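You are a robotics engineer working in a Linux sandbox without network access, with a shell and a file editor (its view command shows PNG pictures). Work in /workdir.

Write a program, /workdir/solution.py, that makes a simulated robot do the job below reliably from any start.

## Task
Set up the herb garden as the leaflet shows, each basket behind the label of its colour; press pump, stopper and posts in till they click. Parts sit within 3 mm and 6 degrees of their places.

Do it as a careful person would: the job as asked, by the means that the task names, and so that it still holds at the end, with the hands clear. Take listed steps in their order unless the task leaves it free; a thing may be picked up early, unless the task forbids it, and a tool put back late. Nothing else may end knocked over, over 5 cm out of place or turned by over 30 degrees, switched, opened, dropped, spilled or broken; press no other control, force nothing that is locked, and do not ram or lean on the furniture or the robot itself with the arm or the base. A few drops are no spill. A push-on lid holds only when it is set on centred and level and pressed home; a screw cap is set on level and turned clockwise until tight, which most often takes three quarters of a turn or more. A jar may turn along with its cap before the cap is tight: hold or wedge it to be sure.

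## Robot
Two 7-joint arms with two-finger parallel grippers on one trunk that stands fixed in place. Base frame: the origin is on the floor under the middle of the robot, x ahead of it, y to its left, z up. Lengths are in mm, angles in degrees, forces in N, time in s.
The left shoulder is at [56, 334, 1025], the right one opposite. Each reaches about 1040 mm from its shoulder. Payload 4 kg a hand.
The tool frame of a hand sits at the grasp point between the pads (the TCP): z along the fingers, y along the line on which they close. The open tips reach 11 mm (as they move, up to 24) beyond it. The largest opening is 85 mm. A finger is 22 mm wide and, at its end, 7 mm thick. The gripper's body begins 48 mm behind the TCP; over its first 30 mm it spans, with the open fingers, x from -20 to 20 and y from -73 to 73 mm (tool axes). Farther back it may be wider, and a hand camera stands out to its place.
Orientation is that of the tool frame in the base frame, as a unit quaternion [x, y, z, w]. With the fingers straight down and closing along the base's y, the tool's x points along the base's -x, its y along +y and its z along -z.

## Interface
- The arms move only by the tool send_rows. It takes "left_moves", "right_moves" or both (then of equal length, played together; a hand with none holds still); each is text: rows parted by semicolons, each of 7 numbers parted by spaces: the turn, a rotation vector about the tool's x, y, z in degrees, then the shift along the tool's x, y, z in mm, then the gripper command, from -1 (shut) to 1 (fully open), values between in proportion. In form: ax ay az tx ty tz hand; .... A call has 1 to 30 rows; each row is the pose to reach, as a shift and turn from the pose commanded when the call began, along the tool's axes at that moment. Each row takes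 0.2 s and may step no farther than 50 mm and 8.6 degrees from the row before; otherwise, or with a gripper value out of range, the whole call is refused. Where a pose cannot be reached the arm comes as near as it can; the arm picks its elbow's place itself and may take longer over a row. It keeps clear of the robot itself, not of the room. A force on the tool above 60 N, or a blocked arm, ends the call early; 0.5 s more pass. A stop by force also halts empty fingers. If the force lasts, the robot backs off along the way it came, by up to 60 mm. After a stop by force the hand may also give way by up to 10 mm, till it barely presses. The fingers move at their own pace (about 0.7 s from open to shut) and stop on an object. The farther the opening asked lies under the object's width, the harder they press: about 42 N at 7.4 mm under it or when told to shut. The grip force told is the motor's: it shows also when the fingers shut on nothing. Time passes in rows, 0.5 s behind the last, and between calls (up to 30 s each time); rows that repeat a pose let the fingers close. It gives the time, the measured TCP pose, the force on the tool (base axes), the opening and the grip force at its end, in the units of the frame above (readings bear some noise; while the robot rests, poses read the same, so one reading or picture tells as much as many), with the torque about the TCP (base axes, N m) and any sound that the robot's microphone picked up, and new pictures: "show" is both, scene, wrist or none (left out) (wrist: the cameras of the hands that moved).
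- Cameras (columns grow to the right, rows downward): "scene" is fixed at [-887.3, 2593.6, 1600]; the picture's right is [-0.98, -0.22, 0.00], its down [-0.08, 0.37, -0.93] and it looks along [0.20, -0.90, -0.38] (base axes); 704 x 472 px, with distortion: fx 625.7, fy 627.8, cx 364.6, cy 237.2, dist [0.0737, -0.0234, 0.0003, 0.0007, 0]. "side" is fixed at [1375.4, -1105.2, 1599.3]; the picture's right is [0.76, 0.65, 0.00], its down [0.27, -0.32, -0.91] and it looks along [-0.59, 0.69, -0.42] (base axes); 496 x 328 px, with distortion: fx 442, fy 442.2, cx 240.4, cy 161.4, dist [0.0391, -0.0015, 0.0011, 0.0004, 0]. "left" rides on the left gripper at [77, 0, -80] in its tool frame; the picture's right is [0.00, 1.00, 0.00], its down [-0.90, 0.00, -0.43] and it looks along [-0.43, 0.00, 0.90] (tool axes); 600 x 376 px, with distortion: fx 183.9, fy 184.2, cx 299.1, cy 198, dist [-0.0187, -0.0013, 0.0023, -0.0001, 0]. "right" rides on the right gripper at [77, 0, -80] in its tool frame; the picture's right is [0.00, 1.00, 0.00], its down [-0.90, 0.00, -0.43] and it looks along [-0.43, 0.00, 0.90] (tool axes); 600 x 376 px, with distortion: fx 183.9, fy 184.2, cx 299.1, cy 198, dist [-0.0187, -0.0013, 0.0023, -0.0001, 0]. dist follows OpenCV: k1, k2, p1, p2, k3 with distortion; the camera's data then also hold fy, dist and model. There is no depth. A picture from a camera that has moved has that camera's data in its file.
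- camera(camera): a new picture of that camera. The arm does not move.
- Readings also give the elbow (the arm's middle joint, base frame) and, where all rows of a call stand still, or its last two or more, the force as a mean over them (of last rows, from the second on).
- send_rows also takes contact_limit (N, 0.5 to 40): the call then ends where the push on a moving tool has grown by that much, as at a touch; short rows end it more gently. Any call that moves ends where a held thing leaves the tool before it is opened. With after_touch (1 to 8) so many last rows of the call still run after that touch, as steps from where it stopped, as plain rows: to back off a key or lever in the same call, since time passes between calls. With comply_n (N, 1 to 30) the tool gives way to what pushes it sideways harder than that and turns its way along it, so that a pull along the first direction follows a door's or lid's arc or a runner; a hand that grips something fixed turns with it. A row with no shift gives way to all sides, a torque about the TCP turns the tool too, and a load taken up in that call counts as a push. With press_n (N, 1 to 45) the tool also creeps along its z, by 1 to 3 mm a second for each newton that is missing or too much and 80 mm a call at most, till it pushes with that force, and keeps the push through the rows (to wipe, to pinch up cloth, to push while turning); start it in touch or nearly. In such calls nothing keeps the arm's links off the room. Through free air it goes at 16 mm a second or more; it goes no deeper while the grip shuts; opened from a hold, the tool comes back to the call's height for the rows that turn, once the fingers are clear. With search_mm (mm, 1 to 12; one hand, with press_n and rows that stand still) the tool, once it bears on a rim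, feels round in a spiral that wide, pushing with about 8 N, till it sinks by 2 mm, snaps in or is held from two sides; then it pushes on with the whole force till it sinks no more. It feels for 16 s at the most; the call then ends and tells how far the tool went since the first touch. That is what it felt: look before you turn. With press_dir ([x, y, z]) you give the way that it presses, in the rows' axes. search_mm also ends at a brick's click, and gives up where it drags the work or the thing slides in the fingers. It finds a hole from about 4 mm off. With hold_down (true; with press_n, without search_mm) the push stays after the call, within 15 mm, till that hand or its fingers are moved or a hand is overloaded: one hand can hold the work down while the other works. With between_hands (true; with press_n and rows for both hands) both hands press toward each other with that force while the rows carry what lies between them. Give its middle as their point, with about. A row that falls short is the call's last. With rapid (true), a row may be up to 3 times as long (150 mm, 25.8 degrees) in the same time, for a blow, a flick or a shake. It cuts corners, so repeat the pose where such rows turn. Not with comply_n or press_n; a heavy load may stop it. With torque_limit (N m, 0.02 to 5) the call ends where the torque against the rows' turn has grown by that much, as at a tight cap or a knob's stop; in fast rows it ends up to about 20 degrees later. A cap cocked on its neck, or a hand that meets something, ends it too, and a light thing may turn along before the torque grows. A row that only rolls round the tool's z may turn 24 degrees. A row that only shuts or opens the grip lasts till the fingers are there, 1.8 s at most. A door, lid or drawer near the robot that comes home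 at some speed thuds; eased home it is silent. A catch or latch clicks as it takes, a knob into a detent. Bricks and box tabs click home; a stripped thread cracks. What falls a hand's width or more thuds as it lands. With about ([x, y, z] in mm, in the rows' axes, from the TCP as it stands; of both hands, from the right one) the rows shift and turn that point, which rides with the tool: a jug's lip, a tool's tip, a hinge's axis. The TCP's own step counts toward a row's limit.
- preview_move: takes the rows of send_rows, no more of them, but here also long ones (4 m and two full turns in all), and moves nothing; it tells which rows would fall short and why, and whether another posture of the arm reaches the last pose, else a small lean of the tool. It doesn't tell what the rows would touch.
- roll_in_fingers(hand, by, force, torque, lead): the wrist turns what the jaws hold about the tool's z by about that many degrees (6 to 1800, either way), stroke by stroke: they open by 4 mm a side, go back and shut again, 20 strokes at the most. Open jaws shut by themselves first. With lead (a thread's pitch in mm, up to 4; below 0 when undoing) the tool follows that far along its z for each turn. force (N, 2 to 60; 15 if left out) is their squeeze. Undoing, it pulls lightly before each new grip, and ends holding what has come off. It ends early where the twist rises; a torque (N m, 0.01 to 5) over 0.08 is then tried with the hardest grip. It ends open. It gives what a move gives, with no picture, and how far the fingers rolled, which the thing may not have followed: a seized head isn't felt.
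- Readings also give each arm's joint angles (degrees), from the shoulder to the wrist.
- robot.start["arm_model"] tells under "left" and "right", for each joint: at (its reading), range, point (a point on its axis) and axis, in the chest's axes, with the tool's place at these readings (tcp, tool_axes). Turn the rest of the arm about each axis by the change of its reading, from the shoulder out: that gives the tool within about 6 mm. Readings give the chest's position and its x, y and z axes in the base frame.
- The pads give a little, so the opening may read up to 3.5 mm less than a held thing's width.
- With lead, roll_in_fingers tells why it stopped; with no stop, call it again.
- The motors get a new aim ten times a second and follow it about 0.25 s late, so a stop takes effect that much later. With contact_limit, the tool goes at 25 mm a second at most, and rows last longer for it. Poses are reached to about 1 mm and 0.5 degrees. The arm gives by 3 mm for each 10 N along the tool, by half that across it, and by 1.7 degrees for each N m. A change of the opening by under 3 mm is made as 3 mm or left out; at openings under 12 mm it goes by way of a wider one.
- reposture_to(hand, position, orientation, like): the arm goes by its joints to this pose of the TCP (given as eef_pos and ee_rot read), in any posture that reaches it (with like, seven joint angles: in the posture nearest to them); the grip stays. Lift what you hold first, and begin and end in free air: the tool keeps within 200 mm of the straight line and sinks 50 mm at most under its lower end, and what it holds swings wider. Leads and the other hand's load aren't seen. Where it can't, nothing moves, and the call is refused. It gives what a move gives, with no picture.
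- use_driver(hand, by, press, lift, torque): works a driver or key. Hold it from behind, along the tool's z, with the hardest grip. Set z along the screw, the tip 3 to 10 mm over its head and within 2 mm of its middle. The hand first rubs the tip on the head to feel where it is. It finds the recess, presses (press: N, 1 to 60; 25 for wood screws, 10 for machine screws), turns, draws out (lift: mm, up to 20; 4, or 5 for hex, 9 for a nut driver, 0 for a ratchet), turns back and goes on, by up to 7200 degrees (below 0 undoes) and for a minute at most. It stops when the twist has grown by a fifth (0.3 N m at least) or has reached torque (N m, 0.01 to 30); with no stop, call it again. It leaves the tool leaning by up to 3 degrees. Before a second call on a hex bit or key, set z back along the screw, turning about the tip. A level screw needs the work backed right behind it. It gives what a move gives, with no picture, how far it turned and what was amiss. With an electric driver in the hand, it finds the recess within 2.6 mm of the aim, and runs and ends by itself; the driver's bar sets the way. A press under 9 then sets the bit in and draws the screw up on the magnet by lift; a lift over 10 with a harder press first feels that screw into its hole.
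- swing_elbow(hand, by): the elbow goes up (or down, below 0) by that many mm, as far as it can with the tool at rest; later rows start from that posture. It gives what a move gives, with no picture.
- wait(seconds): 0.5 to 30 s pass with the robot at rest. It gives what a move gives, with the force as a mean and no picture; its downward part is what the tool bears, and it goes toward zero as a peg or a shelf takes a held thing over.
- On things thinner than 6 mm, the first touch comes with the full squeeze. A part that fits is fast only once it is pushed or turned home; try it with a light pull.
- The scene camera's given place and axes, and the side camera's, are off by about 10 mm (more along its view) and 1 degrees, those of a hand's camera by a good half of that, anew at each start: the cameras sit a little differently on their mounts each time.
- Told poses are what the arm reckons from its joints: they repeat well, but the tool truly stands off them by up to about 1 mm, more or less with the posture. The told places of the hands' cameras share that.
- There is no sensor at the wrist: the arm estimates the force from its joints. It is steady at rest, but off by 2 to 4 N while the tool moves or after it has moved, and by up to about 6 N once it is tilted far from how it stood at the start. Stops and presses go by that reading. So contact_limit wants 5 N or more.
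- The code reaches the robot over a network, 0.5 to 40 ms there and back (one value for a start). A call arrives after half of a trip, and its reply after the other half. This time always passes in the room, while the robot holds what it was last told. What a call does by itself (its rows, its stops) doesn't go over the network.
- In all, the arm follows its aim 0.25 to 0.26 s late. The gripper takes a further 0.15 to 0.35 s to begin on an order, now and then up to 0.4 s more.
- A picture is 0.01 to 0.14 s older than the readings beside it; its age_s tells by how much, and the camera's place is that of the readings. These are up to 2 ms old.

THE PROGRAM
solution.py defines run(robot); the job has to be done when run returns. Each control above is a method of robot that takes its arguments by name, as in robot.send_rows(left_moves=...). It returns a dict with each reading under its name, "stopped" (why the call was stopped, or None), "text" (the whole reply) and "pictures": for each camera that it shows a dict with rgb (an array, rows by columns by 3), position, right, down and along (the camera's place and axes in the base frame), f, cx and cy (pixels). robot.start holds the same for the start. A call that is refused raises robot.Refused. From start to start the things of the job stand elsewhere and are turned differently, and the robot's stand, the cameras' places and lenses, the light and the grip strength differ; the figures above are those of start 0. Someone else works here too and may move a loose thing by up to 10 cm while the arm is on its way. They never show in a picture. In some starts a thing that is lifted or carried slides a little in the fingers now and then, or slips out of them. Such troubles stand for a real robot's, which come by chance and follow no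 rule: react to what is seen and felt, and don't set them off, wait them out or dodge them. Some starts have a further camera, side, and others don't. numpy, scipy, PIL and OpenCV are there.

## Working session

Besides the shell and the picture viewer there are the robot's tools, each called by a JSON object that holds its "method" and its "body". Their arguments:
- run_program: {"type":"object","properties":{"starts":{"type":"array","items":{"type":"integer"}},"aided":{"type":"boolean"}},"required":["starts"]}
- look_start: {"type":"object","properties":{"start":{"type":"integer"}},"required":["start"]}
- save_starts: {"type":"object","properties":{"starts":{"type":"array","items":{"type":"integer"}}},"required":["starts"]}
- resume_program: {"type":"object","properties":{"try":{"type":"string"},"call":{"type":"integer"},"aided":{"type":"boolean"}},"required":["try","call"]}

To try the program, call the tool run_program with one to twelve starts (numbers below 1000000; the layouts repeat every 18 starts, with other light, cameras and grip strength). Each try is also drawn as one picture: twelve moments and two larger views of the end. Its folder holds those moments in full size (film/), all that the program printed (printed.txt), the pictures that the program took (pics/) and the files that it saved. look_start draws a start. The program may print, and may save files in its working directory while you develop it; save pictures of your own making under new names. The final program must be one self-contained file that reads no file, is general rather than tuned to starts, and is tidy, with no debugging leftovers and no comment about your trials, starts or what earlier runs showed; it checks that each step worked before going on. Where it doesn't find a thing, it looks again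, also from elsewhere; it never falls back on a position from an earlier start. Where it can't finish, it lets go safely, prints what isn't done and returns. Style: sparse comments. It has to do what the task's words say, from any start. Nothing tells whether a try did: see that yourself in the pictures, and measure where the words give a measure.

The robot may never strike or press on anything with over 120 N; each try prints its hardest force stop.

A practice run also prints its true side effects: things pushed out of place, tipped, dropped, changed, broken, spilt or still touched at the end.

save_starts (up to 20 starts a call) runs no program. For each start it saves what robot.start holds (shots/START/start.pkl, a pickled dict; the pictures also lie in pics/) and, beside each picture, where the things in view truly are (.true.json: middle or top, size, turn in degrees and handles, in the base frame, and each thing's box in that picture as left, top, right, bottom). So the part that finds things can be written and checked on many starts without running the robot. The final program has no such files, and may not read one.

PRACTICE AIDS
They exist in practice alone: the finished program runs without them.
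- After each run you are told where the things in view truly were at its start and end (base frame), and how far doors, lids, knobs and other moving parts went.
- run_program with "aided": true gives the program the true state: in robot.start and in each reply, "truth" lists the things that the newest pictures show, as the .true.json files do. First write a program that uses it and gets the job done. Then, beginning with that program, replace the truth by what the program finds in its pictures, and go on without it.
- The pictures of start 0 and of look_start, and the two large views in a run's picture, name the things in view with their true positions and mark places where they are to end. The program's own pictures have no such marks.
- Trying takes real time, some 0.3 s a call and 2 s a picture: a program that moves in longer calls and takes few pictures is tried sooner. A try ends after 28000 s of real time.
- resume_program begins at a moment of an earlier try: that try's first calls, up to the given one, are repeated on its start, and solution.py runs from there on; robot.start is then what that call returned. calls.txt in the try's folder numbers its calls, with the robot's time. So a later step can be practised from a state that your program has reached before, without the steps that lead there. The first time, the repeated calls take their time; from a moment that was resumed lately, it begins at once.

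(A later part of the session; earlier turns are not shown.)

```bash
cd /workdir && cat dev/src/30_hand* dev/src/40_view* dev/src/45_calibrate*
```

```text
# ---------------------------------------------------------------- the hand

FULL_OPENING = 85.0
PAD_POINTS = 96
CAMERA_MOUNT = pose((77, 0, -80), Rotation.from_euler("xyz", (-25.5, 0, 90), degrees=True).as_matrix())


def tip_reach(opening):
    """How far the finger tips stand beyond the TCP."""
    return np.sqrt(57.5 ** 2 - (opening / 2 - 5.7) ** 2) - 33.5


def finger_links(opening):
    """The links of both fingers as (frame in the tool's, box)."""
    g, tip = opening / 2, tip_reach(opening)
    lean = np.radians(-7 + 46 * (1 - opening / FULL_OPENING))
    knuckle = (30.6 + 31.7 * np.cos(lean), -83.8 + 31.7 * np.sin(lean))
    heel = (g + 26.5, tip - 48.5)
    bars = [((g + 3.75, tip - 37), (g + 3.75, tip), 11, 3.75),
            ((g + 10, tip - 45), (g + 8.5, tip - 5), 6.6, 3),
            ((g + 7.5, tip - 44.3), heel, 8, 6.5),
            (heel, knuckle, 11.5, 6.5),
            ((g + 7.5, tip - 41), (13.2, -78), 17, 6),
            ((10, -48.5), (10, -90), 12, 11)]
    links = []
    for side in (1, -1):
        for a, b, half_x, half_y in bars:
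            a, b = vec(0, side * a[0], a[1]), vec(0, side * b[0], b[1])
            along = unit(b - a)
            links.append((pose(a, np.column_stack([X, np.cross(along, X), along])),
                          Box(half_x, half_y, 0, norm(b - a))))
    return links


@functools.cache
def hand_points(opening):
    """Points of the hand in the tool's frame, each with the room that it needs; the pads' points first."""
    rows = []
    for i, (frame, box) in sorted(enumerate(finger_links(opening)), key=lambda link: link[0] % 6):
        (half_x, half_y, half_z), pad = box.half, i % 6 == 0
        along = np.linspace(0, 2 * half_z, int(half_z / (3 if pad else 5)) + 2)
        P = vec(*itertools.product((-half_x, 0, half_x), (-half_y, half_y), along))
        rows += [(*p, 0.7 if i % 6 < 2 else 3.5) for p in to_world(frame, P)]
    rows += [(0, 0, z, 43 if z > -190 else 54) for z in range(-124, -330, -17)]
    rows += [(32 * np.cos(a), 32 * np.sin(a), -93, 11) for a in np.radians(range(0, 360, 30))]
    rows += [(-45, y, z, 15) for y in (-7, 7) for z in (-91, -102, -112)]
    rows += [(x, y, z, 20) for x in (76, 91) for y in (-4, 4) for z in (-89, -103)] + [(55, 0, -112, 18)]
    rows += [(60, y, -162, 28) for y in (-27, 0, 27)]
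    return vec(*rows)


def orientation(yaw, tilt):
    """Fingers down, then tilted toward the heading yaw, with the camera on that side."""
    return turn(yaw * Z) @ turn(-tilt * Y) @ np.diag((1.0, -1, -1))


# ---------------------------------------------------------------- pictures

BOARD_RGB = vec(220, 200, 158)


def above(value, limit, soft):
    return np.clip(0.5 + (value - limit) / (2 * soft), 0, 1)


# By log lightness, log red / green and log blue / green, in a picture balanced on the board.
COLOUR_RULES = {
    "green": lambda l, r, b: above(-r, 0.15, 0.12) * above(-b, 0.3, 0.15),
    "purple": lambda l, r, b: above(r, 0.18, 0.1) * above(b, 0.2, 0.15),
    "blue": lambda l, r, b: above(-r, 0.16, 0.1) * above(b, 0.12, 0.1),
    "yellow": lambda l, r, b: above(-b, 0.7, 0.15) * above(r, -0.05, 0.1),
    "gold": lambda l, r, b: above(-b, 0.77, 0.14) * above(r, 0.15, 0.1),
    "brown": lambda l, r, b: above(-l, -4.6, 0.2) * above(r, 0.22, 0.08) * above(r + b, -0.13, 0.08) * above(-b, 0.05, 0.1),
    "black": lambda l, r, b: above(-l, -4.75, 0.25) * above(-np.abs(r), -0.24 - 0.15 * (l < 3.6), 0.08) * above(b, -0.45, 0.15),
    "grey": lambda l, r, b: above(-l, -5.1, 0.15) * above(-np.abs(r), -0.15, 0.07) * above(-np.abs(b), -0.2, 0.08),
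    "white": lambda l, r, b: above(l, 4.85, 0.2) * above(b + 0.3 * np.maximum(5.3 - l, 0), -0.12, 0.06) * above(-np.abs(r), -0.2, 0.08),
    "clear": lambda l, r, b: above(l, 4.85, 0.2) * above(-np.abs(b - 0.03), -0.2, 0.06) * above(-np.abs(r + 0.08), -0.12, 0.04),
}


def sample(image, pixels):
    """Bilinear values of an image at pixels of any shape (..., 2)."""
    count = pixels.size // 2
    flat = np.zeros((count // 512 + 1, 512, 2), np.float32)
    flat.reshape(-1, 2)[:count] = pixels.reshape(-1, 2)
    values = cv2.remap(image, flat, None, cv2.INTER_LINEAR, borderMode=cv2.BORDER_REPLICATE)
    return values.reshape(-1, *image.shape[2:])[:count].reshape(pixels.shape[:-1] + image.shape[2:])


class View:
    """One picture of a hand's camera."""

    def __init__(self, picture, hand, opening):
        self.hand, self.opening = hand, opening
        self.rgb = np.asarray(picture["rgb"])[..., :3]
        self.focal = vec(picture["f"], picture.get("fy", picture["f"]))
        self.middle = vec(picture["cx"], picture["cy"])
        self.lens = np.resize(np.asarray(picture.get("dist", [0]), float), 5)
        axes = np.column_stack([picture["right"], picture["down"], picture["along"]])
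        self.camera = pose(picture["position"], Rotation.from_matrix(axes).as_matrix())
        self.tool = self.camera @ inverse(CAMERA_MOUNT)
        self.smooth = cv2.GaussianBlur(self.rgb.astype(np.float32), (0, 0), 0.6)
        self.links = finger_links(opening)
        self.gain = np.ones(3)
        self.maps = {}

    def mount(self, error):
        """Sets the camera off its nominal mount by a shift and a turn along the tool's axes."""
        self.camera = self.tool @ pose(CAMERA_MOUNT[:3, 3] + error[:3], turn(error[3:6]) @ CAMERA_MOUNT[:3, :3])

    @property
    def eye(self):
        return self.camera[:3, 3]

    def project(self, P):
        q = to_local(self.camera, P)
        depth = np.maximum(q[..., 2], 1e-3)
        a, b = np.clip(q[..., 0] / depth, -2.6, 2.6), np.clip(q[..., 1] / depth, -2, 2)
        k1, k2, p1, p2, _ = self.lens
        r = a * a + b * b
        k = 1 + k1 * r + k2 * r * r
        flat = np.stack([a * k + 2 * p1 * a * b + p2 * (r + 2 * a * a),
                         b * k + p1 * (r + 2 * b * b) + 2 * p2 * a * b], -1)
        return flat * self.focal + self.middle

    def directions(self, pixels):
        """Rays through pixels, in the camera's axes."""
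        K = vec([self.focal[0], 0, self.middle[0]], [0, self.focal[1], self.middle[1]], Z)
        flat = cv2.undistortPoints(np.vstack([pixels, (0, 0)]).astype(float)[:, None], K, self.lens)[:-1, 0]
        return np.column_stack([flat, np.ones(len(flat))])

    def framed(self, pixels, border=2):
        return ((pixels >= border) & (pixels <= vec(*self.rgb.shape[1::-1]) - 1 - border)).all(-1)

    def behind_fingers(self, P, grow=1.0):
        eye = to_local(self.tool, self.eye)
        way = to_local(self.tool, P) - eye
        hidden = np.zeros(P.shape[:-1], bool)
        for frame, box in self.links:
            t0, t1 = box.span(to_local(frame, eye), way @ frame[:3, :3], grow)
            hidden |= (t0 < t1) & (t0 < 1) & (t1 > 0)
        return hidden

    def sees(self, P, others=()):
        seen = self.framed(self.project(P))
        if seen.any():
            Q = P[seen]
            hidden = self.behind_fingers(Q)
            way = unit(Q - self.eye)
            for part in others:
                near = norm(np.cross(way, part.centre - self.eye)) < part.shape.radius + 3
                if near.any():
                    hidden[near] |= part.hides(self.eye, Q[near])
            seen[seen] = ~hidden
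        return seen

    def outline(self, T, solids):
        """The mask of the pixels that these solids cover."""
        mask = np.zeros(self.rgb.shape[:2], np.uint8)
        for solid in solids:
            corners = to_world(T, solid.hull())
            points = corners[:, None] + np.linspace(0, 1, 5)[:, None, None, None] * (corners - corners[:, None])
            points = points[to_local(self.camera, points)[..., 2] > 5]
            if len(points) > 2:
                cv2.fillConvexPoly(mask, cv2.convexHull(np.round(self.project(points)).astype(np.int32)), 1)
        return cv2.dilate(mask, np.ones((3, 3))) > 0

    def fingers(self):
        return np.any([self.outline(self.tool @ frame, [box]) for frame, box in self.links], axis=0)

    def ranges(self, part):
        """The flat indices of the pixels that show a part, and its distance in each."""
        key = part.kind, part.T.tobytes()
        if key not in self.maps:
            solids = part.shape.solids[part.kind == "board":]
            rows, columns = np.nonzero(self.outline(part.T, solids))
            rays = unit(self.directions(np.column_stack([columns, rows]))) @ self.camera[:3, :3].T
            far = Shape(solids, part.shape.holes).hits(to_local(part.T, self.eye), rays @ part.T[:3, :3], 1.5)[0]
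            self.maps[key] = (rows * self.rgb.shape[1] + columns)[np.isfinite(far)], far[np.isfinite(far)]
        return self.maps[key]

    @staticmethod
    def features(rgb):
        q = np.log(rgb + 10)
        return q.mean(-1), q[..., 0] - q[..., 1], q[..., 2] - q[..., 1]

    def likeness(self, colour):
        """For each pixel, from 0 to 1, how well it matches the colour."""
        if colour not in self.maps:
            rule = COLOUR_RULES.get(colour, lambda l, r, b: np.ones_like(l))
            self.maps[colour] = rule(*self.features(self.smooth * self.gain)).astype(np.float32)
        return self.maps[colour]


def board_gain(views):
    """The factors that give the board its usual colour in these pictures."""
    P = vec(*itertools.product(range(540, 800, 13), range(-290, 300, 20), [BOARD_Z]))
    rgb = np.vstack([sample(view.smooth, view.project(P[view.sees(P)])) for view in views])
    _, red, blue = View.features(rgb)
    rgb = rgb[(np.abs(red - 0.12) < 0.2) & (np.abs(blue + 0.3) < 0.24)]
    if len(rgb) < 50:
        return np.ones(3)
    return BOARD_RGB / np.median(rgb[rgb.sum(1) >= np.percentile(rgb.sum(1), 25)], axis=0)


# ---------------------------------------------------------------- finding how a camera sits on its mount

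# Outline of an open finger in the tool's frame, from point to point with the finger on the right.
FINGER_OUTLINE = vec([(9.87, -49.34, 8.3), (9.87, -43.83, 8.08)],
                     [(7.9, -42.6, 10.5), (-6.9, -42.6, 10.5)],
                     [(-11.04, -42.6, 4), (-11.04, -42.6, -24)],
                     [(6.53, -56.22, -33), (6.53, -56.07, -15.1)],
                     [(11.32, -71.47, -62.4), (11.32, -73.26, -48.5)],
                     [(6.56, -70.02, -34.5), (6.56, -63.69, -32.3)],
                     [(9.55, -12.56, -48.62), (9.55, -6.51, -48.77)])


def matched_rays(views):
    """For each pair of pictures, the rays of the spots that show in both."""
    sift = cv2.SIFT_create(contrastThreshold=0.015, enable_precise_upscale=True)
    spots = []
    for view in views:
        mask = 1 - cv2.dilate(view.outline(view.tool, [Box(22, 85, -85, 20)]).astype(np.uint8), np.ones((15, 15)))
        keys, looks = sift.detectAndCompute(cv2.cvtColor(view.rgb, cv2.COLOR_RGB2GRAY), mask)
        small = [key.size < 12 for key in keys]
        if sum(small) > 8:
            spots.append((view, view.directions([key.pt for key in keys])[small], unit(np.sqrt(looks[small]))))
    pairs = []
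    for (a, rays_a, looks_a), (b, rays_b, looks_b) in itertools.combinations(spots, 2):
        gap = 1 - looks_a @ looks_b.T
        best, (first, second) = gap.argmin(1), np.sort(gap)[:, :2].T
        sure = (first < 0.64 * second) & (gap.argmin(0)[best] == np.arange(len(best)))
        pairs.append((a, b, rays_a[sure], rays_b[best[sure]]))
    return pairs


def finger_spots(view, image, reach):
    """Points of the fingers' outline, the pixels where the image shows them, and the normals there."""
    lines = np.vstack([FINGER_OUTLINE, FINGER_OUTLINE[:, ::-1] * (1, -1, 1)])
    P = to_world(view.tool, lines[:, :1] + spread(0, 1, 0.125)[:, None] * (lines[:, 1:] - lines[:, :1]))
    pixel = view.project(P)
    normal = unit(np.gradient(pixel, axis=1))[..., ::-1] * (1, -1)
    offsets = np.arange(-reach - 3, reach + 3.1, 0.125)
    across = sample(image, pixel[:, :, None] + offsets[:, None] * normal[:, :, None])
    rise = 8 * ndimage.gaussian_filter1d(across, 5, order=1)[..., 24:-24]
    found = (rise.max(-1) > 5) & view.framed(pixel)
    return P[found], (pixel + offsets[24:-24][rise.argmax(-1), None] * normal)[found], normal[found]


def mount_error(views):
    """The shift and turn of the camera that make the room agree between its pictures and put the fingers right."""
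    pairs = matched_rays(views)
    red = np.mean([view.smooth[..., 0] for view in views], axis=0)

    def misfit(error, fingers):
        for view in views:
            view.mount(error)
        misses = [error / (40, 40, 40, 3, 3, 3, 1)]
        for a, b, rays_a, rays_b in pairs:
            Ra, Rb = a.camera[:3, :3], b.camera[:3, :3]
            line_b = np.cross(b.eye - a.eye, rays_a @ Ra.T) @ Rb
            line_a = np.cross(b.eye - a.eye, rays_b @ Rb.T) @ Ra
            misses.append(a.focal[0] * (line_b * rays_b).sum(1) / np.hypot(norm(line_a[:, :2]), norm(line_b[:, :2])))
        if fingers:
            P, pixel, normal = fingers
            misses.append(((views[0].project(P) - pixel) * normal).sum(1) + error[6])
        return np.concatenate(misses)

    error = np.zeros(7)
    for scale, reach in ((3, 0), (1, 0), (0.3, 0), (1, 6), (0.3, 2)):
        views[0].mount(error)
        fingers = reach and finger_spots(views[0], red, reach)
        error = least_squares(misfit, error, loss="cauchy", f_scale=scale, args=(fingers,), xtol=1e-4).x
    return error[:6]
```

```bash
cd /workdir && cat dev/src/50_fit* dev/src/55_find*
```

```text
# ---------------------------------------------------------------- fitting a part to pictures

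def own_edges(shape, eye, step):
    """The edges seen from eye: points, tangents, the outside's side (+1, -1 or 0) and the solid."""
    lines = [s.edges(eye, step) for s in shape.solids + shape.holes + shape.marks]
    P, tangent = np.vstack([p for p, _ in lines]), np.vstack([t for _, t in lines])
    way = P - eye
    seen = (shape.hits(eye, way, -0.3)[0] > 1) & (np.abs(angle(way, tangent) - 90) < 78)
    P, tangent, way = P[seen], tangent[seen], way[seen]
    across = unit(np.cross(way, tangent))
    (t_left, left), (t_right, right) = (shape.hits(eye, way + 0.5 * side * across) for side in (1, -1))
    side = np.isinf(t_left).astype(int) - np.isinf(t_right)
    seen, solid = np.isfinite(np.minimum(t_left, t_right)), np.where(t_left < t_right, left, right)
    flat = norm(across[:, :2]) if isinstance(shape.solids[0], Cone) else np.abs(across[:, :2]).sum(1)
    P -= ((solid == 0) * side * shape.rounding * (flat + np.abs(across[:, 2]) - 1))[:, None] * across
    return P[seen], tangent[seen], side[seen], solid[seen]


class Edges:
    """A part's expected edges in some pictures, and the steps of colour found across them."""

    def __init__(self, part, views, others, reach):
        offsets = np.arange(-reach - 2, reach + 2.1, 0.5)
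        rows = [self.in_view(part, view, others, offsets) for view in views]
        self.slope, self.offset, self.strength, outer, colour = (np.concatenate(column) for column in zip(*rows))
        share = np.bincount(colour, minlength=1) / max(len(colour), 1)
        self.weight = np.where(outer, 1, 0.4) * np.clip(0.3 / share[colour], 1, 4)

    @staticmethod
    def in_view(part, view, others, offsets):
        shape, T = part.shape, part.T
        step = max(2.2 * norm(part.centre - view.eye) / view.focal[0], shape.radius / 30)
        P, tangent, side, solid = own_edges(shape, to_local(T, view.eye), step)
        P, tangent = to_world(T, P), tangent @ T[:3, :3].T
        keep = view.sees(P, others) & ((side != 0) | (part.kind != "dome"))
        P, tangent, side, solid = P[keep], tangent[keep], side[keep], solid[keep]
        pixel = view.project(P)
        jacobian = np.stack([view.project(P + 0.1 * axis) - pixel for axis in (X, Y, Z)], -1) / 0.1
        along = unit(np.einsum("nij,nj->ni", jacobian, tangent))
        normal = along[:, ::-1] * [-1, 1] * np.where(side == 0, 1, side)[:, None]
        line = pixel[:, None] + offsets[:, None] * normal[:, None]
        rgb = sum(sample(view.smooth, line + k * along[:, None]) for k in (-0.8, 0, 0.8)) / 3
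        change = norm(rgb[:, 4:-2] - rgb[:, 2:-4])
        before, peak, after = change[:, :-2], change[:, 1:-1], change[:, 2:]
        is_peak = (peak > before) & (peak >= after)
        offset = offsets[4:-4] + 0.25 * (before - after) / np.minimum(before - 2 * peak + after, -1e-6) * is_peak
        match = np.zeros(line.shape[:2])
        for i, colour in enumerate(part.colours):
            match[solid == i] = sample(view.likeness(colour), line[solid == i])
        inner, outer = match[:, :-8], match[:, 8:]
        gate = np.where(side[:, None] == 0, np.maximum(inner, outer), inner)
        faint = 2 + 0.04 * rgb[:, 4:-4].mean(-1)
        strength = is_peak * peak ** 2 / (peak ** 2 + faint ** 2) * (0.15 + 0.85 * gate)
        strength *= np.sqrt(peak / np.maximum(peak.max(1, keepdims=True, initial=0), 1e-6))
        push = np.einsum("ni,nij->nj", normal, jacobian)
        slope = np.hstack([push, np.radians(np.cross(P - part.centre, push))])
        return slope, offset, strength, side != 0, np.array([part.colours.index(c) for c in part.colours])[solid]

    def agreement(self, move=np.zeros(6), width=0.7):
        miss = self.offset - (self.slope @ move)[:, None]
        return self.strength * np.exp(-0.5 * (miss / width) ** 2), miss


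def moved(part, move):
    """The part's pose after a shift and a turn about its middle."""
    R = turn(move[3:])
    return pose(part.centre + move[:3] + R @ (part.T[:3, 3] - part.centre), R @ part.T[:3, :3])


def freedom(shift=(0, 0, 0), tilt=(0, 0, 0), R=np.eye(3)):
    """Columns: the shifts and turns along R's axes by which a pose is in doubt."""
    return np.kron(np.eye(2), R) * np.r_[shift, tilt]


def refine(part, views, others, doubt, widths=(2.5, 1.3, 0.7)):
    """The part, moved so that its edges lie on those in the pictures, and how well they do."""
    total = np.zeros(doubt.shape[1])
    for width in widths:
        edges = Edges(part, views, others, int(2 * width + 2))
        slope, step = edges.slope @ doubt, np.zeros(len(total))
        for _ in range(6):
            weight, miss = edges.agreement(doubt @ step, width)
            weight /= (weight.sum(1, keepdims=True) + 0.15) * 3 * width ** 2
            stiffness = (slope.T * weight.sum(1)) @ slope + np.eye(len(step))
            step += np.linalg.solve(stiffness, slope.T @ (weight * miss).sum(1) - total - step)
        total += step
        part = part.at(moved(part, doubt @ step))
    best = edges.agreement(doubt @ step)[0].max(1, initial=0)
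    part.count = len(best)
    part.score = np.average(np.r_[best, 0], weights=np.r_[edges.weight, 2])
    part.spread = np.sqrt(np.diag(doubt @ np.linalg.inv(stiffness) @ doubt.T))
    return part


# ---------------------------------------------------------------- finding a part

WORK_SPACE = vec((470, -640, TABLE_Z - 4), (920, 640, 876))
LOOK_ALIKE = [{"white", "clear"}, {"white", "grey"}, {"grey", "black"}, {"yellow", "gold"}]
# The ways that a part may rest, as turns about its own x and y.
ATTITUDES = {
    "tank": [(0, 0)],
    "deck": [(0, 0), (0, 165)],
    "bar": [(0, 0), (0, 22), (0, 90), (0, 180)],
    "pump": [(0, 0), (0, 90), (90, 0)],
    "stopper": [(0, 0), (0, 60), (0, 120), (0, 180)],
    "basket": [(0, 0), (0, 30), (0, 75), (0, 180)],
    "plug": [(0, 0), (0, 25), (0, 86), (0, 180)],
    "dome": [(0, 0), (0, 25), (0, 90), (0, 180)],
    "post": [(0, 0), (0, 90)],
}


class Volume:
    """A box of space, cut into cells on which the pictures vote by colour."""

    CELL = 4.0

    def __init__(self, views, low, high):
        axes = [np.arange(a, b, self.CELL, dtype=np.float32) for a, b in zip(low, high)]
        self.views, self.low, self.size = views, vec(*low), tuple(map(len, axes))
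        cells = np.stack(np.meshgrid(*axes, indexing="ij"), -1).reshape(-1, 3)
        self.rays = []
        for view in views:
            pixel = np.round(view.project(cells)).astype(np.int32)
            index = (pixel[:, 1] * view.rgb.shape[1] + pixel[:, 0]) * view.framed(pixel, 1)
            self.rays.append((index, norm(cells - view.eye).astype(np.float16)))

    def votes(self, colour, known):
        yes, count = np.zeros((2, np.prod(self.size)), np.float32)
        for view, (index, far) in zip(self.views, self.rays):
            free = np.where(view.fingers, 0, 9999).astype(np.float32).ravel()
            free[0] = 0
            for part in known:
                pixels, distance = view.ranges(part)
                alike = any(c == colour or {c, colour} in LOOK_ALIKE for c in part.colours)
                free[pixels] = 0 if alike else np.minimum(free[pixels], distance)
            seen = far < free.take(index)
            yes += seen * view.likeness(colour).take(index)
            count += seen
        return (yes / (count + 0.15 * len(self.views))).reshape(self.size)

    def guesses(self, part, known, places):
        """Poses of the part that fit the votes: at the best few places, several ways to rest."""
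        shape, votes = part.shape, self.votes(part.key_colour, known)
        stride = 2 if part.kind in ("tank", "deck", "bar") else 1
        coarse = votes[::stride, ::stride, ::stride]
        around = ndimage.uniform_filter(coarse, (25, 25, 1) if stride > 1 else (17, 17, 1))
        best = np.argsort(around - coarse, axis=None)[:12000 if stride > 1 else 3000]
        cells = np.column_stack(np.unravel_index(best, coarse.shape)) * stride
        margin = int((2 * shape.radius + 10) / self.CELL)
        votes = np.pad(votes, margin, "edge")
        steps = np.array(votes.strides) // votes.itemsize
        start, anchors = ((cells + margin) @ steps)[:, None], self.low + cells * self.CELL
        starts, scores = [], []
        for tilt in ATTITUDES[part.kind]:
            inside, outside, anchor = template(part.kind, tilt)
            for yaw in yaws(part.kind, tilt):
                R = turn(yaw * Z) @ turn((*tilt, 0))
                within, without = (votes.take(start + np.round((P - anchor) @ R.T / self.CELL).astype(int) @ steps).mean(1)
                                   for P in (inside, outside))
                foot = anchors[:, 2] + ((shape.hull - anchor) @ R[2]).min()
                sunk = np.abs(foot - BOARD_Z) if part.kind == "tank" else TABLE_Z - foot
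                scores.append(within - without - 0.02 * np.maximum(sunk - 3, 0))
                starts.append((tilt, yaw, pose(-R @ anchor, R)))
        scores, found = np.array(scores), []
        first, apart = scores.max(), 45 if part.kind in ("pump", "post") else 90
        for _ in range(places):
            top = scores.max()
            if top < max(0.5 * first, 0.04):
                break
            near = np.flatnonzero(norm(anchors - anchors[scores.max(0).argmax()]) < np.clip(shape.radius, 22, 40))
            taken = []
            for i in np.argsort(-scores[:, near].max(1)):
                tilt, yaw, T = starts[i]
                j = near[scores[i, near].argmax()]
                if scores[i, j] > 0.65 * top and all(t != tilt or abs((y - yaw + 180) % 360 - 180) >= apart for t, y in taken):
                    taken.append((tilt, yaw))
                    found.append(grounded(shape, shifted(T, anchors[j]), known))
            scores[:, near] = -1
        return found


def yaws(kind, tilt):
    if kind == "tank":
        return range(-40, 41, 4)
    if kind in ROUND and tilt[1] % 180 == 0:
        return [0]
    symmetric = kind in ("pump", "bar") and tilt[1] % 180 == tilt[0] == 0
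    return range(0, 180 if symmetric else 360, {"deck": 6, "bar": 5, "post": 6}.get(kind, 15))


@functools.cache
def template(kind, tilt):
    """Points just inside and just outside the sides of the part's key colour, and a point well within."""
    part = Part(kind, "green")
    body = Shape([s for s, c in zip(part.shape.solids, part.colours) if c == part.key_colour][:1 if kind == "deck" else 3])
    P = body.centre + (body.size + 14) * np.random.default_rng(0).uniform(-0.5, 0.5, (20000, 3))
    anchor = body.centre
    if kind == "tank":
        anchor, P[:, 2] = vec(25, 118, 61), 61
    distance = body.distance(P)
    normal = unit(np.stack([body.distance(P + 0.01 * axis) - distance for axis in (X, Y, Z)], -1))
    facing = normal @ turn((*tilt, 0)).T
    shell = (distance > 3) & (distance < 7) & (np.abs(facing[:, 2]) < 0.5)
    picks = np.concatenate([np.flatnonzero(shell & (facing @ side > 0.7))[:24] for side in (X, Y, -X, -Y)])
    return (P - (distance + 3)[:, None] * normal)[picks], P[picks], anchor


def grounded(shape, T, known):
    """The pose set down on the board or the table, if it is near that."""
    P = to_world(T, shape.skin)
    over = np.all([other.distance(P * (1, 1, 0) + (BOARD_Z - 1) * Z) < 0 for other in known if other.kind == "board"], axis=0)
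    height = (P[:, 2] - np.where(over, BOARD_Z, TABLE_Z)).min()
    return shifted(T, -height * (abs(height) < 14) * Z)


def support_gap(part, known):
    """How far the part floats over what could bear it; below 0 where it sinks in."""
    P = to_world(part.T, part.shape.skin)
    rooms = [P[:, 2].min() - TABLE_Z]
    for other in known:
        if norm(other.centre - part.centre) < other.shape.radius + part.shape.radius:
            Q = to_world(other.T, other.shape.skin)
            rooms += [other.shape.carved_distance(to_local(other.T, P)).min(), part.shape.carved_distance(to_local(part.T, Q)).min()]
    return min(rooms)


def merit(fit, known):
    gap = 0 if fit.kind == "tank" else support_gap(fit, known)
    return (fit.score - 0.2 - 0.04 * max(gap - 2.5, 3 * (-gap - 2.5), 0)) * np.sqrt(fit.count)


def levelled(fit, views, known):
    """The fit set flat on one of its faces, where the pictures bear that out."""
    up = fit.T[2, :3]
    flat = np.round(up) * (Z if fit.kind in ROUND else 1)
    if flat.any() and angle(up, flat) < 12:
        start = fit.at(moved(fit, np.r_[0, 0, 0, rotvec_of(swing(fit.T[:3, :3] @ flat, Z))]))
        level = refine(start, views, known, freedom((3, 3, 3), (0, 0, 3)), (1.3, 0.7))
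        if level.score > 0.93 * fit.score:
            return level
    return fit


def find(part, volume, known, places=3, guesses=()):
    """The pose of the part that suits the pictures best, as a fit; None if nothing has its colour."""
    doubt, rough = freedom((6, 6, 6), (10, 10, 10)), []
    for T in [*guesses, *volume.guesses(part, known, places)]:
        views = sorted(volume.views, key=lambda view: norm(view.eye - T[:3, 3]))[:9]
        rough.append(refine(part.at(T), views[::1 + len(views) // 6], known, doubt, (4, 2.5, 1.5)))
    rough.sort(key=lambda fit: -merit(fit, known))
    distinct = [fit for i, fit in enumerate(rough) if all(misplacement(fit, other.T) > 3 for other in rough[:i])]
    fits = [refine(fit, volume.views, known, doubt) for fit in distinct[:4]]
    if not fits:
        return None
    return levelled(max(fits, key=lambda fit: merit(fit, known)), volume.views, known)
```

```bash
cd /workdir && cat dev/src/60_plan* dev/src/70_arm*
```

```text
# ---------------------------------------------------------------- choosing grasps and ways

SHOULDERS = {"left": vec(56, 334, 1025), "right": vec(56, -334, 1025)}
UPPER_ARM, FOREARM, HAND_LENGTH, REACH = 421, 314, 310, 728
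BACK_LINE = 845
LEAST_PLAY = 9
# Where a part may be held: the line of closing, a point between the pads, the width there and a cost.
HOLDS = {
    "pump": [(axis, (0, 0, z), width, z / 2 - 8) for axis, width in ((Y, 40), (X, 25.4)) for z in (16, 19.5)],
    "deck": [(side * Y, (30, 0, 23), 50, 0) for side in (1, -1)] + [(side * X, (30, 0, 23), 10, 0) for side in (1, -1)],
    "stopper": [(Y, (0, 0, 18), 14, 0), (Y, (0, 0, 7.5), 28, 8)],
    "basket": [(Y, (0, 0, 46), 36.8, 0), (Y, (0, 0, 37.5), 45, 8)],
    "plug": [(Y, (0, 0, 42), 23.5, 0), (Y, (0, 0, 30), 23, 3)],
    "dome": [(Y, (0, 0, 13), 44.6, 0)],
    "post": [(Y, (0, 0, 104), 15, 0), (Y, (0, 0, 75), 15, 2)],
    "bar": [(X, (0, y, z), 44, abs(y) / 8 + z - 10) for y, z in ((0, 10), (0, 13), (-25, 10), (25, 10))]
    + [(Z, (x, 0, 8), 16, 3) for x in (-12, 12)],
}
# How far the pads' tips reach past that point, and how far their middle lies beside it.
BITES = [(11, 0), (7.5, 0), (4.5, 0)] + [(a, side * b) for a, b in ((7, 4), (5, 5), (3.3, 6.5)) for side in (1, -1)]
# The plug is let go this far over its seat, where the fingers are still clear of the basket.
DROP = {"plug": 9}

# The tilts at which a part can be let go. The dome is too top-heavy to lie; from a slant it falls on its rim.
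RESTING_TILTS = {"pump": (0, 90), "dome": (0, 30), "basket": (0, 73), "plug": (0, 85.6), "post": (90,),
                 "stopper": (0, 117), "bar": (0, 90, -90), "deck": (0,)}

Leg = collections.namedtuple("Leg", "cost hand width pick target last")


@functools.cache
def grasps(kind):
    """The tool poses in a part's frame at which it can be held, with their widths and costs."""
    shape, found = SHAPES[kind], []
    pad = vec(*itertools.product(np.linspace(-12.2, 12.2, 13), [60], np.linspace(-37, 1.2, 19)))
    for (axis, point, nominal, cost), pitch, (past, beside) in itertools.product(HOLDS[kind], range(0, 360, 10), BITES):
        z = turn(axis * pitch) @ (X if axis[2] else Z)
        R = np.column_stack([np.cross(axis, z), axis, z])
        tips = point + R @ (beside, 0, past)
        width = 2 * (60 - Shape(shape.solids).hits(to_world(pose(tips, R), pad), -axis)[0].min())
        G = pose(tips - z * tip_reach(nominal), R)
        if abs(width - nominal) < 1.5:
            hand = np.vstack([hand_points(round(nominal) + play)[PAD_POINTS:] for play in (0, LEAST_PLAY)])
            if (shape.distance(to_world(G, hand[:, :3])) > hand[:, 3]).all():
                found.append((G, width, cost + 10 / past + 6 / (11 - abs(beside))))
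    return tuple(np.array(column) for column in zip(*found))


def gaps(tools, points, obstacles, back=BACK_LINE):
    """For each tool pose, the room left to the table, to the things at its back and to each obstacle."""
    P = (np.einsum("nij,mj->nmi", tools[:, :3, :3], points[:, :3]) + tools[:, None, :3, 3]).astype(np.float32)
    size = points[:, 3].astype(np.float32)
    low = P[..., 2] - size
    behind = back + 0.5 * np.maximum(P[..., 2] - BOARD_Z - 30, 0) - P[..., 0] - size
    rooms = [low.min(1) - TABLE_Z, behind.min(1)]
    for part in obstacles:
        corners = to_world(part.T, part.shape.hull)
        n, m = np.nonzero(low < corners[:, 2].max() + 25)
        Q, margin = P[n, m], size[m, None] + 25
        near = ((Q > corners.min(0) - margin) & (Q < corners.max(0) + margin)).all(1)
        rooms.append(np.full(len(tools), 25.0))
        np.minimum.at(rooms[-1], n[near], part.distance(Q[near]) - size[m[near]])
    return np.minimum(rooms, 25)


def wrist_of(hand, tools):
    return tools[..., :3, 3] - HAND_LENGTH * tools[..., :3, 2] - SHOULDERS[hand]


def twist_of(hand, tools):
    """The turn of the tool about its z, from where the camera is on the side away from the shoulder; and that heading."""
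    wrist = wrist_of(hand, tools)
    heading = np.degrees(np.arctan2(wrist[..., 1], wrist[..., 0]))
    twist = np.degrees(np.arctan2(tools[..., 1, 0] + tools[..., 0, 1], tools[..., 0, 0] - tools[..., 1, 1]))
    return (twist - heading + 180) % 360 - 180, heading


def strain(hand, tools, lift, slack=0):
    """A cost for the arm's posture at each tool pose; infinite out of its reach."""
    wrist, z = wrist_of(hand, tools), tools[..., :3, 2]
    span = norm(wrist)
    reach = np.maximum(span, norm(wrist + lift * Z))
    along = (UPPER_ARM ** 2 - FOREARM ** 2 + span ** 2) / (2 * span)
    up = unit(Z - unit(wrist) * unit(wrist)[..., 2:])
    elbow = unit(wrist) * along[..., None] + up * np.sqrt(np.maximum(UPPER_ARM ** 2 - along ** 2, 0))[..., None]
    tilt, twist = angle(z, -Z), np.abs(twist_of(hand, tools)[0])
    cost = (np.maximum(reach - 670, 0) / 35) ** 2 + (np.maximum(450 - span, 0) / 50) ** 2 + (tilt / 50) ** 2 + (twist / 80) ** 2
    able = (reach < REACH + 2 * slack) & (span > 300) & (wrist[..., 0] > 180) & (tilt < 103 + slack) & (twist < 166 + slack)
    return np.where(able & (angle(wrist - elbow, z) < 108), cost, np.inf)


def stances(kind, T, G, widths, obstacles, hands=HANDS, slack=0):
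    """For each hand and grasp of a part at T, the least cost over the part's symmetries, and that tool pose."""
    tools = T @ symmetries(kind)[None] @ G[:, None]
    costs = np.array([strain(hand, tools, 35 if kind == "bar" else 60, slack) for hand in hands])
    costs += 3 * np.maximum(-tools[..., 2, 0], 0)
    back = max(BACK_LINE, to_world(T, SHAPES[kind].hull)[:, 0].max() + 25)
    obstacles = [part for part in obstacles if norm(part.centre - T[:3, 3]) < part.shape.radius + 330]
    for width in np.unique(np.round(widths)):
        hand = np.vstack([hand_points(width)[:PAD_POINTS], hand_points(width + LEAST_PLAY)])
        for points in (hand[::9], hand):
            g, s = np.nonzero(np.isfinite(costs).any(0) & (np.round(widths) == width)[:, None])
            rooms = gaps(tools[g, s], points, obstacles, back)
            crowding = (5 / (np.maximum(rooms, 0) + 1.5) - 5 / 26.5).sum(0) * (points is hand)
            costs[:, g, s] += np.where(rooms.min(0) < -slack, np.inf, crowding)
    return costs.min(2), tools[np.arange(len(G)), costs.argmin(2)]


def resting_places(part, obstacles):
    """Free poses on the board in which the part can be set down to be taken anew."""
    board = next(other for other in obstacles if other.kind == "board")
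    spots = to_world(board.T, vec(*itertools.product(range(-90, 31, 15), range(-330, 331, 15), [12])))
    room = np.min([other.distance(spots + 20 * Z) for other in obstacles if other is not board], axis=0)
    room = np.minimum(room, np.min([s.distance(to_local(board.T, spots)) for s in board.shape.solids[1:]], axis=0))
    worth = np.minimum(room, 110) - 0.08 * np.abs(spots[:, 1]) - 0.3 * np.abs(spots[:, 0] - 630)
    best = worth.argmax()
    second = np.argmax(worth - 999 * (norm(spots - spots[best]) < 150))
    here = np.clip(to_local(board.T, part.centre), (-100, -380, 12), (70, 380, 12))
    places = []
    for spot, tilt in itertools.product((spots[best], spots[second], to_world(board.T, here))[:2 + (part.shape.radius > 100)],
                                        RESTING_TILTS[part.kind]):
        for yaw in range(0, 360, 30)[:12 if tilt or part.kind == "deck" else 1 if part.kind in ROUND else 6]:
            R = turn(yaw * Z) @ turn(tilt * Y)
            places.append(pose(spot - R @ part.shape.centre, R))
            places[-1][2, 3] = spot[2] - (part.shape.hull @ R[2]).min()
    if part.kind == "dome":
        # Upside down on a plug, it is high enough for the hand to turn it over.
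        places += [other.T @ pose((other.shape.size + part.shape.size) * Z, turn(180 * X))
                   for other in obstacles if other.kind == "plug" and other.placed]
    rooms = gaps(np.array([shifted(T, 7 * Z) for T in places]), np.pad(part.shape.skin, ((0, 0), (0, 1))), obstacles).min(0)
    return [T for T, room in zip(places, rooms) if room > 6]


def route(part, goal, obstacles, shun=(), direct=False, hand=None):
    """The first leg of the cheapest way to bring a part to its goal (None: out of the way), by resting places if need be."""
    G, widths, quality = grasps(part.kind)
    poses = [part.T] if goal is None else [part.T, shifted(goal, (DROP.get(part.kind, 0) - 3 * (part.kind in CLICKING)) * Z)]
    costs, tools = map(list, zip(*[stances(part.kind, T, G, widths, obstacles) for T in poses]))
    for i, name in enumerate(HANDS):
        costs[0][i] += 4 * (hand not in (name, None))
        for T in (T for shunned, T in shun if shunned == name):
            costs[0][i] += 5 * (np.abs(tools[0][i] - T) / (0.3, 0.3, 0.3, 25) < 1).all((1, 2))
    if not np.isfinite(costs[0]).any():
        return None
    if goal is None or (costs[0] + costs[1] + quality).min() > 26:
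        if direct:
            return None
        for T in resting_places(part, obstacles):
            poses.append(T)
            costs.append(stances(part.kind, T, G, widths, obstacles)[0])
    costs = np.array(costs)
    legs = (costs[:, None] + costs[None] + quality).reshape(len(poses), len(poses), -1) + 6
    remaining = np.full(len(poses), np.inf)
    remaining[slice(1, None) if goal is None else 1] = 0
    for _ in range(3):
        remaining[1:] = np.minimum(remaining, (legs.min(2) + remaining).min(1))[1:]
    total = legs[0] + remaining[:, None]
    if not np.isfinite(total.min()):
        return None
    place, hand, grasp = np.unravel_index(total.argmin(), costs.shape)
    return Leg(total.min(), HANDS[hand], widths[grasp], tools[0][hand, grasp], poses[place], goal is not None and place == 1)


def between(hand, stops, step=35, turn_step=6.5):
    """Tool poses along the stops, such that the wrist never winds through its rear."""
    marks = vec(*[np.r_[T[:3, 3], rotvec_of(swing(-Z, T[:3, 2])), sum(twist_of(hand, T))] for T in stops])
    poses = []
    for a, b in zip(marks, marks[1:]):
        count = int(max(norm(b[:3] - a[:3]) / step, (norm(b[3:6] - a[3:6]) + abs(b[6] - a[6])) / turn_step)) + 1
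        poses += [pose(c[:3], turn(c[3:6]) @ orientation(c[6], 0)) for c in np.linspace(a, b, count + 1)[1:]]
    return poses


def way(hand, start, end, points, obstacles):
    """Stops from start to end: straight up, across at the least safe height, straight down."""
    def raised(T, height):
        wrist = wrist_of(hand, T)
        most = np.sqrt(max((REACH + 2) ** 2 - norm(wrist[:2]) ** 2, 0)) - wrist[2]
        return shifted(T, max(min(height - T[2, 3], most), 0) * Z)

    options = []
    for height in [0, *np.arange(min(start[2, 3], end[2, 3]) + 20, 1100, 20)]:
        first, last = raised(start, height), raised(end, height)
        line = between(hand, [first, last], 10, 3)
        for back in (0, 70, 140)[:3 if len(line) > 8 else 1]:
            middle = [raised(shifted(line[len(line) * k // 4], -back * X), height) for k in (1, 3)] if height else []
            stops = [start, first, *middle, last, end]
            length = sum(norm(b[:3, 3] - a[:3, 3]) for a, b in zip(stops, stops[1:]))
            options.append((length + back, stops))
    best = None
    for length, stops in sorted(options, key=lambda option: option[0]):
        if best and length > best[0]:
            break
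        tools = np.array(between(hand, stops[1:-1], 12, 4))
        room = gaps(tools, points, obstacles, max(BACK_LINE, start[0, 3], end[0, 3]) + 45).min()
        cost = length + 60 * max(18 - room, 0) + 60 * max(norm(wrist_of(hand, tools)).max() - REACH - 4, 0)
        if best is None or cost < best[0]:
            best = cost, room, stops
    return best[2] if best[1] > 2 else None


def vantages(hand, part, obstacles, count):
    """Tool poses from which the camera sees the part from close by and from different sides."""
    wrist = part.centre - SHOULDERS[hand]
    heading = np.degrees(np.arctan2(wrist[1], wrist[0]))
    tools = []
    for tilt, bearing, aside, height in itertools.product((20, 35, 50), range(0, 360, 30), (50, 100, 150), (180, 230, 290)):
        R = orientation(heading, tilt)
        tools.append(pose(part.centre + turn(bearing * Z) @ (aside, 0, height) - R @ CAMERA_MOUNT[:3, 3], R))
    tools = np.array(tools)
    eyes = (tools @ CAMERA_MOUNT)[:, :3, 3]
    sight = np.einsum("nij,ni->nj", (tools @ CAMERA_MOUNT)[:, :3, :3], part.centre - eyes)
    right, down = sight[:, :2].T / sight[:, 2]
    cost = 0.4 * strain(hand, tools, 0) + norm(sight) / 60 + 8 * np.maximum(down, 0) + 4 * np.maximum(np.abs(right) - 0.7, 0)
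    cost += 6 * np.maximum(-down - 0.6, 0) + 99 * (gaps(tools, hand_points(FULL_OPENING), [part, *obstacles]).min(0) < 20)
    P = to_world(part.T, part.shape.skin[::len(part.shape.skin) // 30 + 1])
    hidden = np.any([other.hides(eyes[:, None], P[None] + 2 * Z, 0) for other in obstacles], axis=0)
    cost += 8 * hidden.mean(1)
    chosen = []
    for _ in range(count):
        chosen.append(cost.argmin())
        cost = cost + 0.25 * np.maximum(55 - angle(eyes - part.centre, eyes[chosen[-1]] - part.centre), 0)
    return tools[chosen]


# ---------------------------------------------------------------- moving an arm

class Setback(Exception):
    """A step has gone wrong."""


class OutOfReach(Setback):
    """There is no way to a pose."""


class Slipped(Setback):
    """The held part has left the fingers."""


class Arm:
    def __init__(self, robot, name):
        self.robot, self.name, self.reply = robot, name, robot.start
        self.side = np.sign(SHOULDERS[name][1])
        self.offset, self.mount, self.gain, self.unloaded = np.zeros(3), np.zeros(6), np.ones(3), np.zeros(3)
        self.command, self.aim, self.clicked = self.pose, FULL_OPENING, False
        self.rest = pose((450, 550 * self.side, 1050), orientation(0, 15))

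    def read(self, key):
        return np.asarray(self.reply[f"{self.name}_{key}"], float)

    @property
    def pose(self):
        return pose(self.read("eef_pos") + self.offset, Rotation.from_quat(self.read("ee_rot")).as_matrix())

    @property
    def opening(self):
        return float(self.read("gripper_width"))

    @property
    def empty(self):
        return self.read("grip_force") < 0.4 or self.opening < 3

    @property
    def load(self):
        return self.read("wrist_force") - self.unloaded

    def note(self, reply):
        self.reply = reply
        for sound in re.findall("snap|pop", str(reply.get("heard"))):
            self.clicked = sound == "snap"
        return reply["stopped"]

    def rows(self, poses):
        rows, rotvec = [], np.zeros(3)
        for step in inverse(self.command) @ np.array(poses):
            short = rotvec_of(step[:3, :3])
            rotvec = min(short, short - 360 * unit(short), key=lambda r: norm(r - rotvec))
            rows.append(" ".join(f"{v:.4f}" for v in (*rotvec, *step[:3, 3], 2 * self.aim / FULL_OPENING - 1)))
        return {f"{self.name}_moves": "; ".join(rows)}

    def send(self, poses, **options):
        """Plays the poses as one call; returns why it was stopped, if it was."""
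        stopped = self.note(self.robot.send_rows(**self.rows(poses), **options))
        self.command = self.pose if stopped else poses[-1]
        if "left the tool" in str(stopped):
            raise Slipped("it has left the fingers")
        return stopped

    def path(self, stops, step=35):
        poses, start = [], self.command
        for stop in stops:
            if np.abs(stop - start).max() > 0.002:
                poses += between(self.name, [start, stop], step)[:-1] + [stop]
            start = stop
        return poses

    def follow(self, stops, step=35):
        """Moves through free air, and keeps the reckoned command in line with the readings."""
        poses = self.path(stops, step)
        for i in range(0, len(poses), 24):
            stopped = self.send(poses[i:i + 24])
            if stopped:
                raise Setback(stopped)
            miss = inverse(self.command) @ self.pose
            shift, tilt = miss[:3, 3], rotvec_of(miss[:3, :3])
            share = 0.3 if norm(shift) < 2 and norm(tilt) < 0.5 else 1
            self.command = self.command @ pose(share * shift, turn(share * tilt))
            if norm(shift) > 12 or norm(tilt) > 2:
                raise Setback(f"the {self.name} arm fell short")

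    def reach(self, T):
        """A short move that ends precisely."""
        for _ in range(3):
            self.follow([T], 15)
            if norm(self.pose[:3, 3] - T[:3, 3]) < 1.4 and norm(rotvec_of(T[:3, :3] @ self.pose[:3, :3].T)) < 0.5:
                break

    def able(self, stops):
        poses = self.path(stops)
        poses = poses[::-(len(poses) // 30 + 1)][::-1]
        return not poses or "fall short" not in self.robot.preview_move(**self.rows(poses))["text"]

    def unwind(self, T, elbow):
        """Goes to T by the joints, into a posture with the elbow swung out by that many degrees."""
        twist, heading = twist_of(self.name, T)
        like = [-self.side * heading - 0.45 * elbow, 30, -elbow, 90, elbow, 55, np.clip(-self.side * twist - elbow / 2, -150, 150)]
        self.reply = self.robot.reposture_to(hand=self.name, position=(T[:3, 3] - self.offset).tolist(), like=list(map(float, like)),
                                             orientation=Rotation.from_matrix(T[:3, :3]).as_quat().tolist())
        self.command = self.pose
        if self.reply["stopped"]:
            raise Setback(self.reply["stopped"])

    def face_away(self):
        """Rolls the tool, the way that unwinds the wrist, till its camera is on the far side."""
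        model = self.robot.start["arm_model"][self.name]
        winding = self.read("joint angles")[6] * np.sign(np.dot(model["axis"][6], model["tool_axes"][2]))
        x, y, _ = self.command[0, :3]
        roll = min(np.degrees(np.arctan2(y, x)) + vec(-360, 0, 360), key=lambda roll: abs(winding + roll))
        self.send([self.command @ pose(R=turn(roll * share * Z)) for share in np.linspace(0, 1, 13)[1:]])

    def grip(self, opening):
        self.aim = float(np.clip(opening, 0, FULL_OPENING))
        with contextlib.suppress(Slipped):
            self.send([self.command])
        self.note(self.robot.wait(seconds=0.5))

    def pinch(self, width, force):
        """Grips a soft thing by trial, no closer than it takes to feel this force."""
        for under in np.arange(1, 4, 0.35):
            self.grip(width - under)
            if self.read("grip_force") > force:
                return
            self.grip(width + 4)

    def feel_down(self, T):
        """Goes down to T till the tool meets something; returns the height that is left."""
        self.unloaded = self.read("wrist_force")
        for _ in range(4):
            height = self.pose[2, 3]
            if not self.send(between(self.name, [self.command, T], 5), contact_limit=7):
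                break
            self.command = shifted(T, (self.pose[2, 3] - T[2, 3]) * Z)
            if height - self.pose[2, 3] < 1:
                break
        return self.pose[2, 3] - T[2, 3]

    def press(self):
        """Bends the arm's spring step by step, so that the tool presses straight down; True after a click."""
        lean, before = np.zeros(3), 1
        for depth in (8, 12, *np.arange(15, 38, 2), 42, 48):
            if self.clicked or self.load[2] > 50:
                break
            bend = self.command[:3, 3] - self.pose[:3, 3]
            if self.load[2] > 7:
                lean = np.clip((bend + 0.2 * self.load) / max(before, 8), -0.45, 0.45) * (1, 1, 0)
            self.send(self.path([shifted(self.command, depth * (lean - Z) - bend)], 3))
            before = depth
        self.ease()
        return self.clicked

    def ease(self):
        """Lets the arm's spring go back, straight, so that the tool no longer presses."""
        if norm(self.command[:3, 3] - self.pose[:3, 3]) > 1.5:
            self.send(self.path([pose(self.pose[:3, 3], self.command[:3, :3])], 5))

    def view(self):
        view = View(self.robot.camera(camera=self.name)["pictures"][self.name], self.name, self.opening)
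        view.mount(self.mount)
        view.gain, view.offset = self.gain, view.tool[:3, 3] - self.read("eef_pos")
        return view
```

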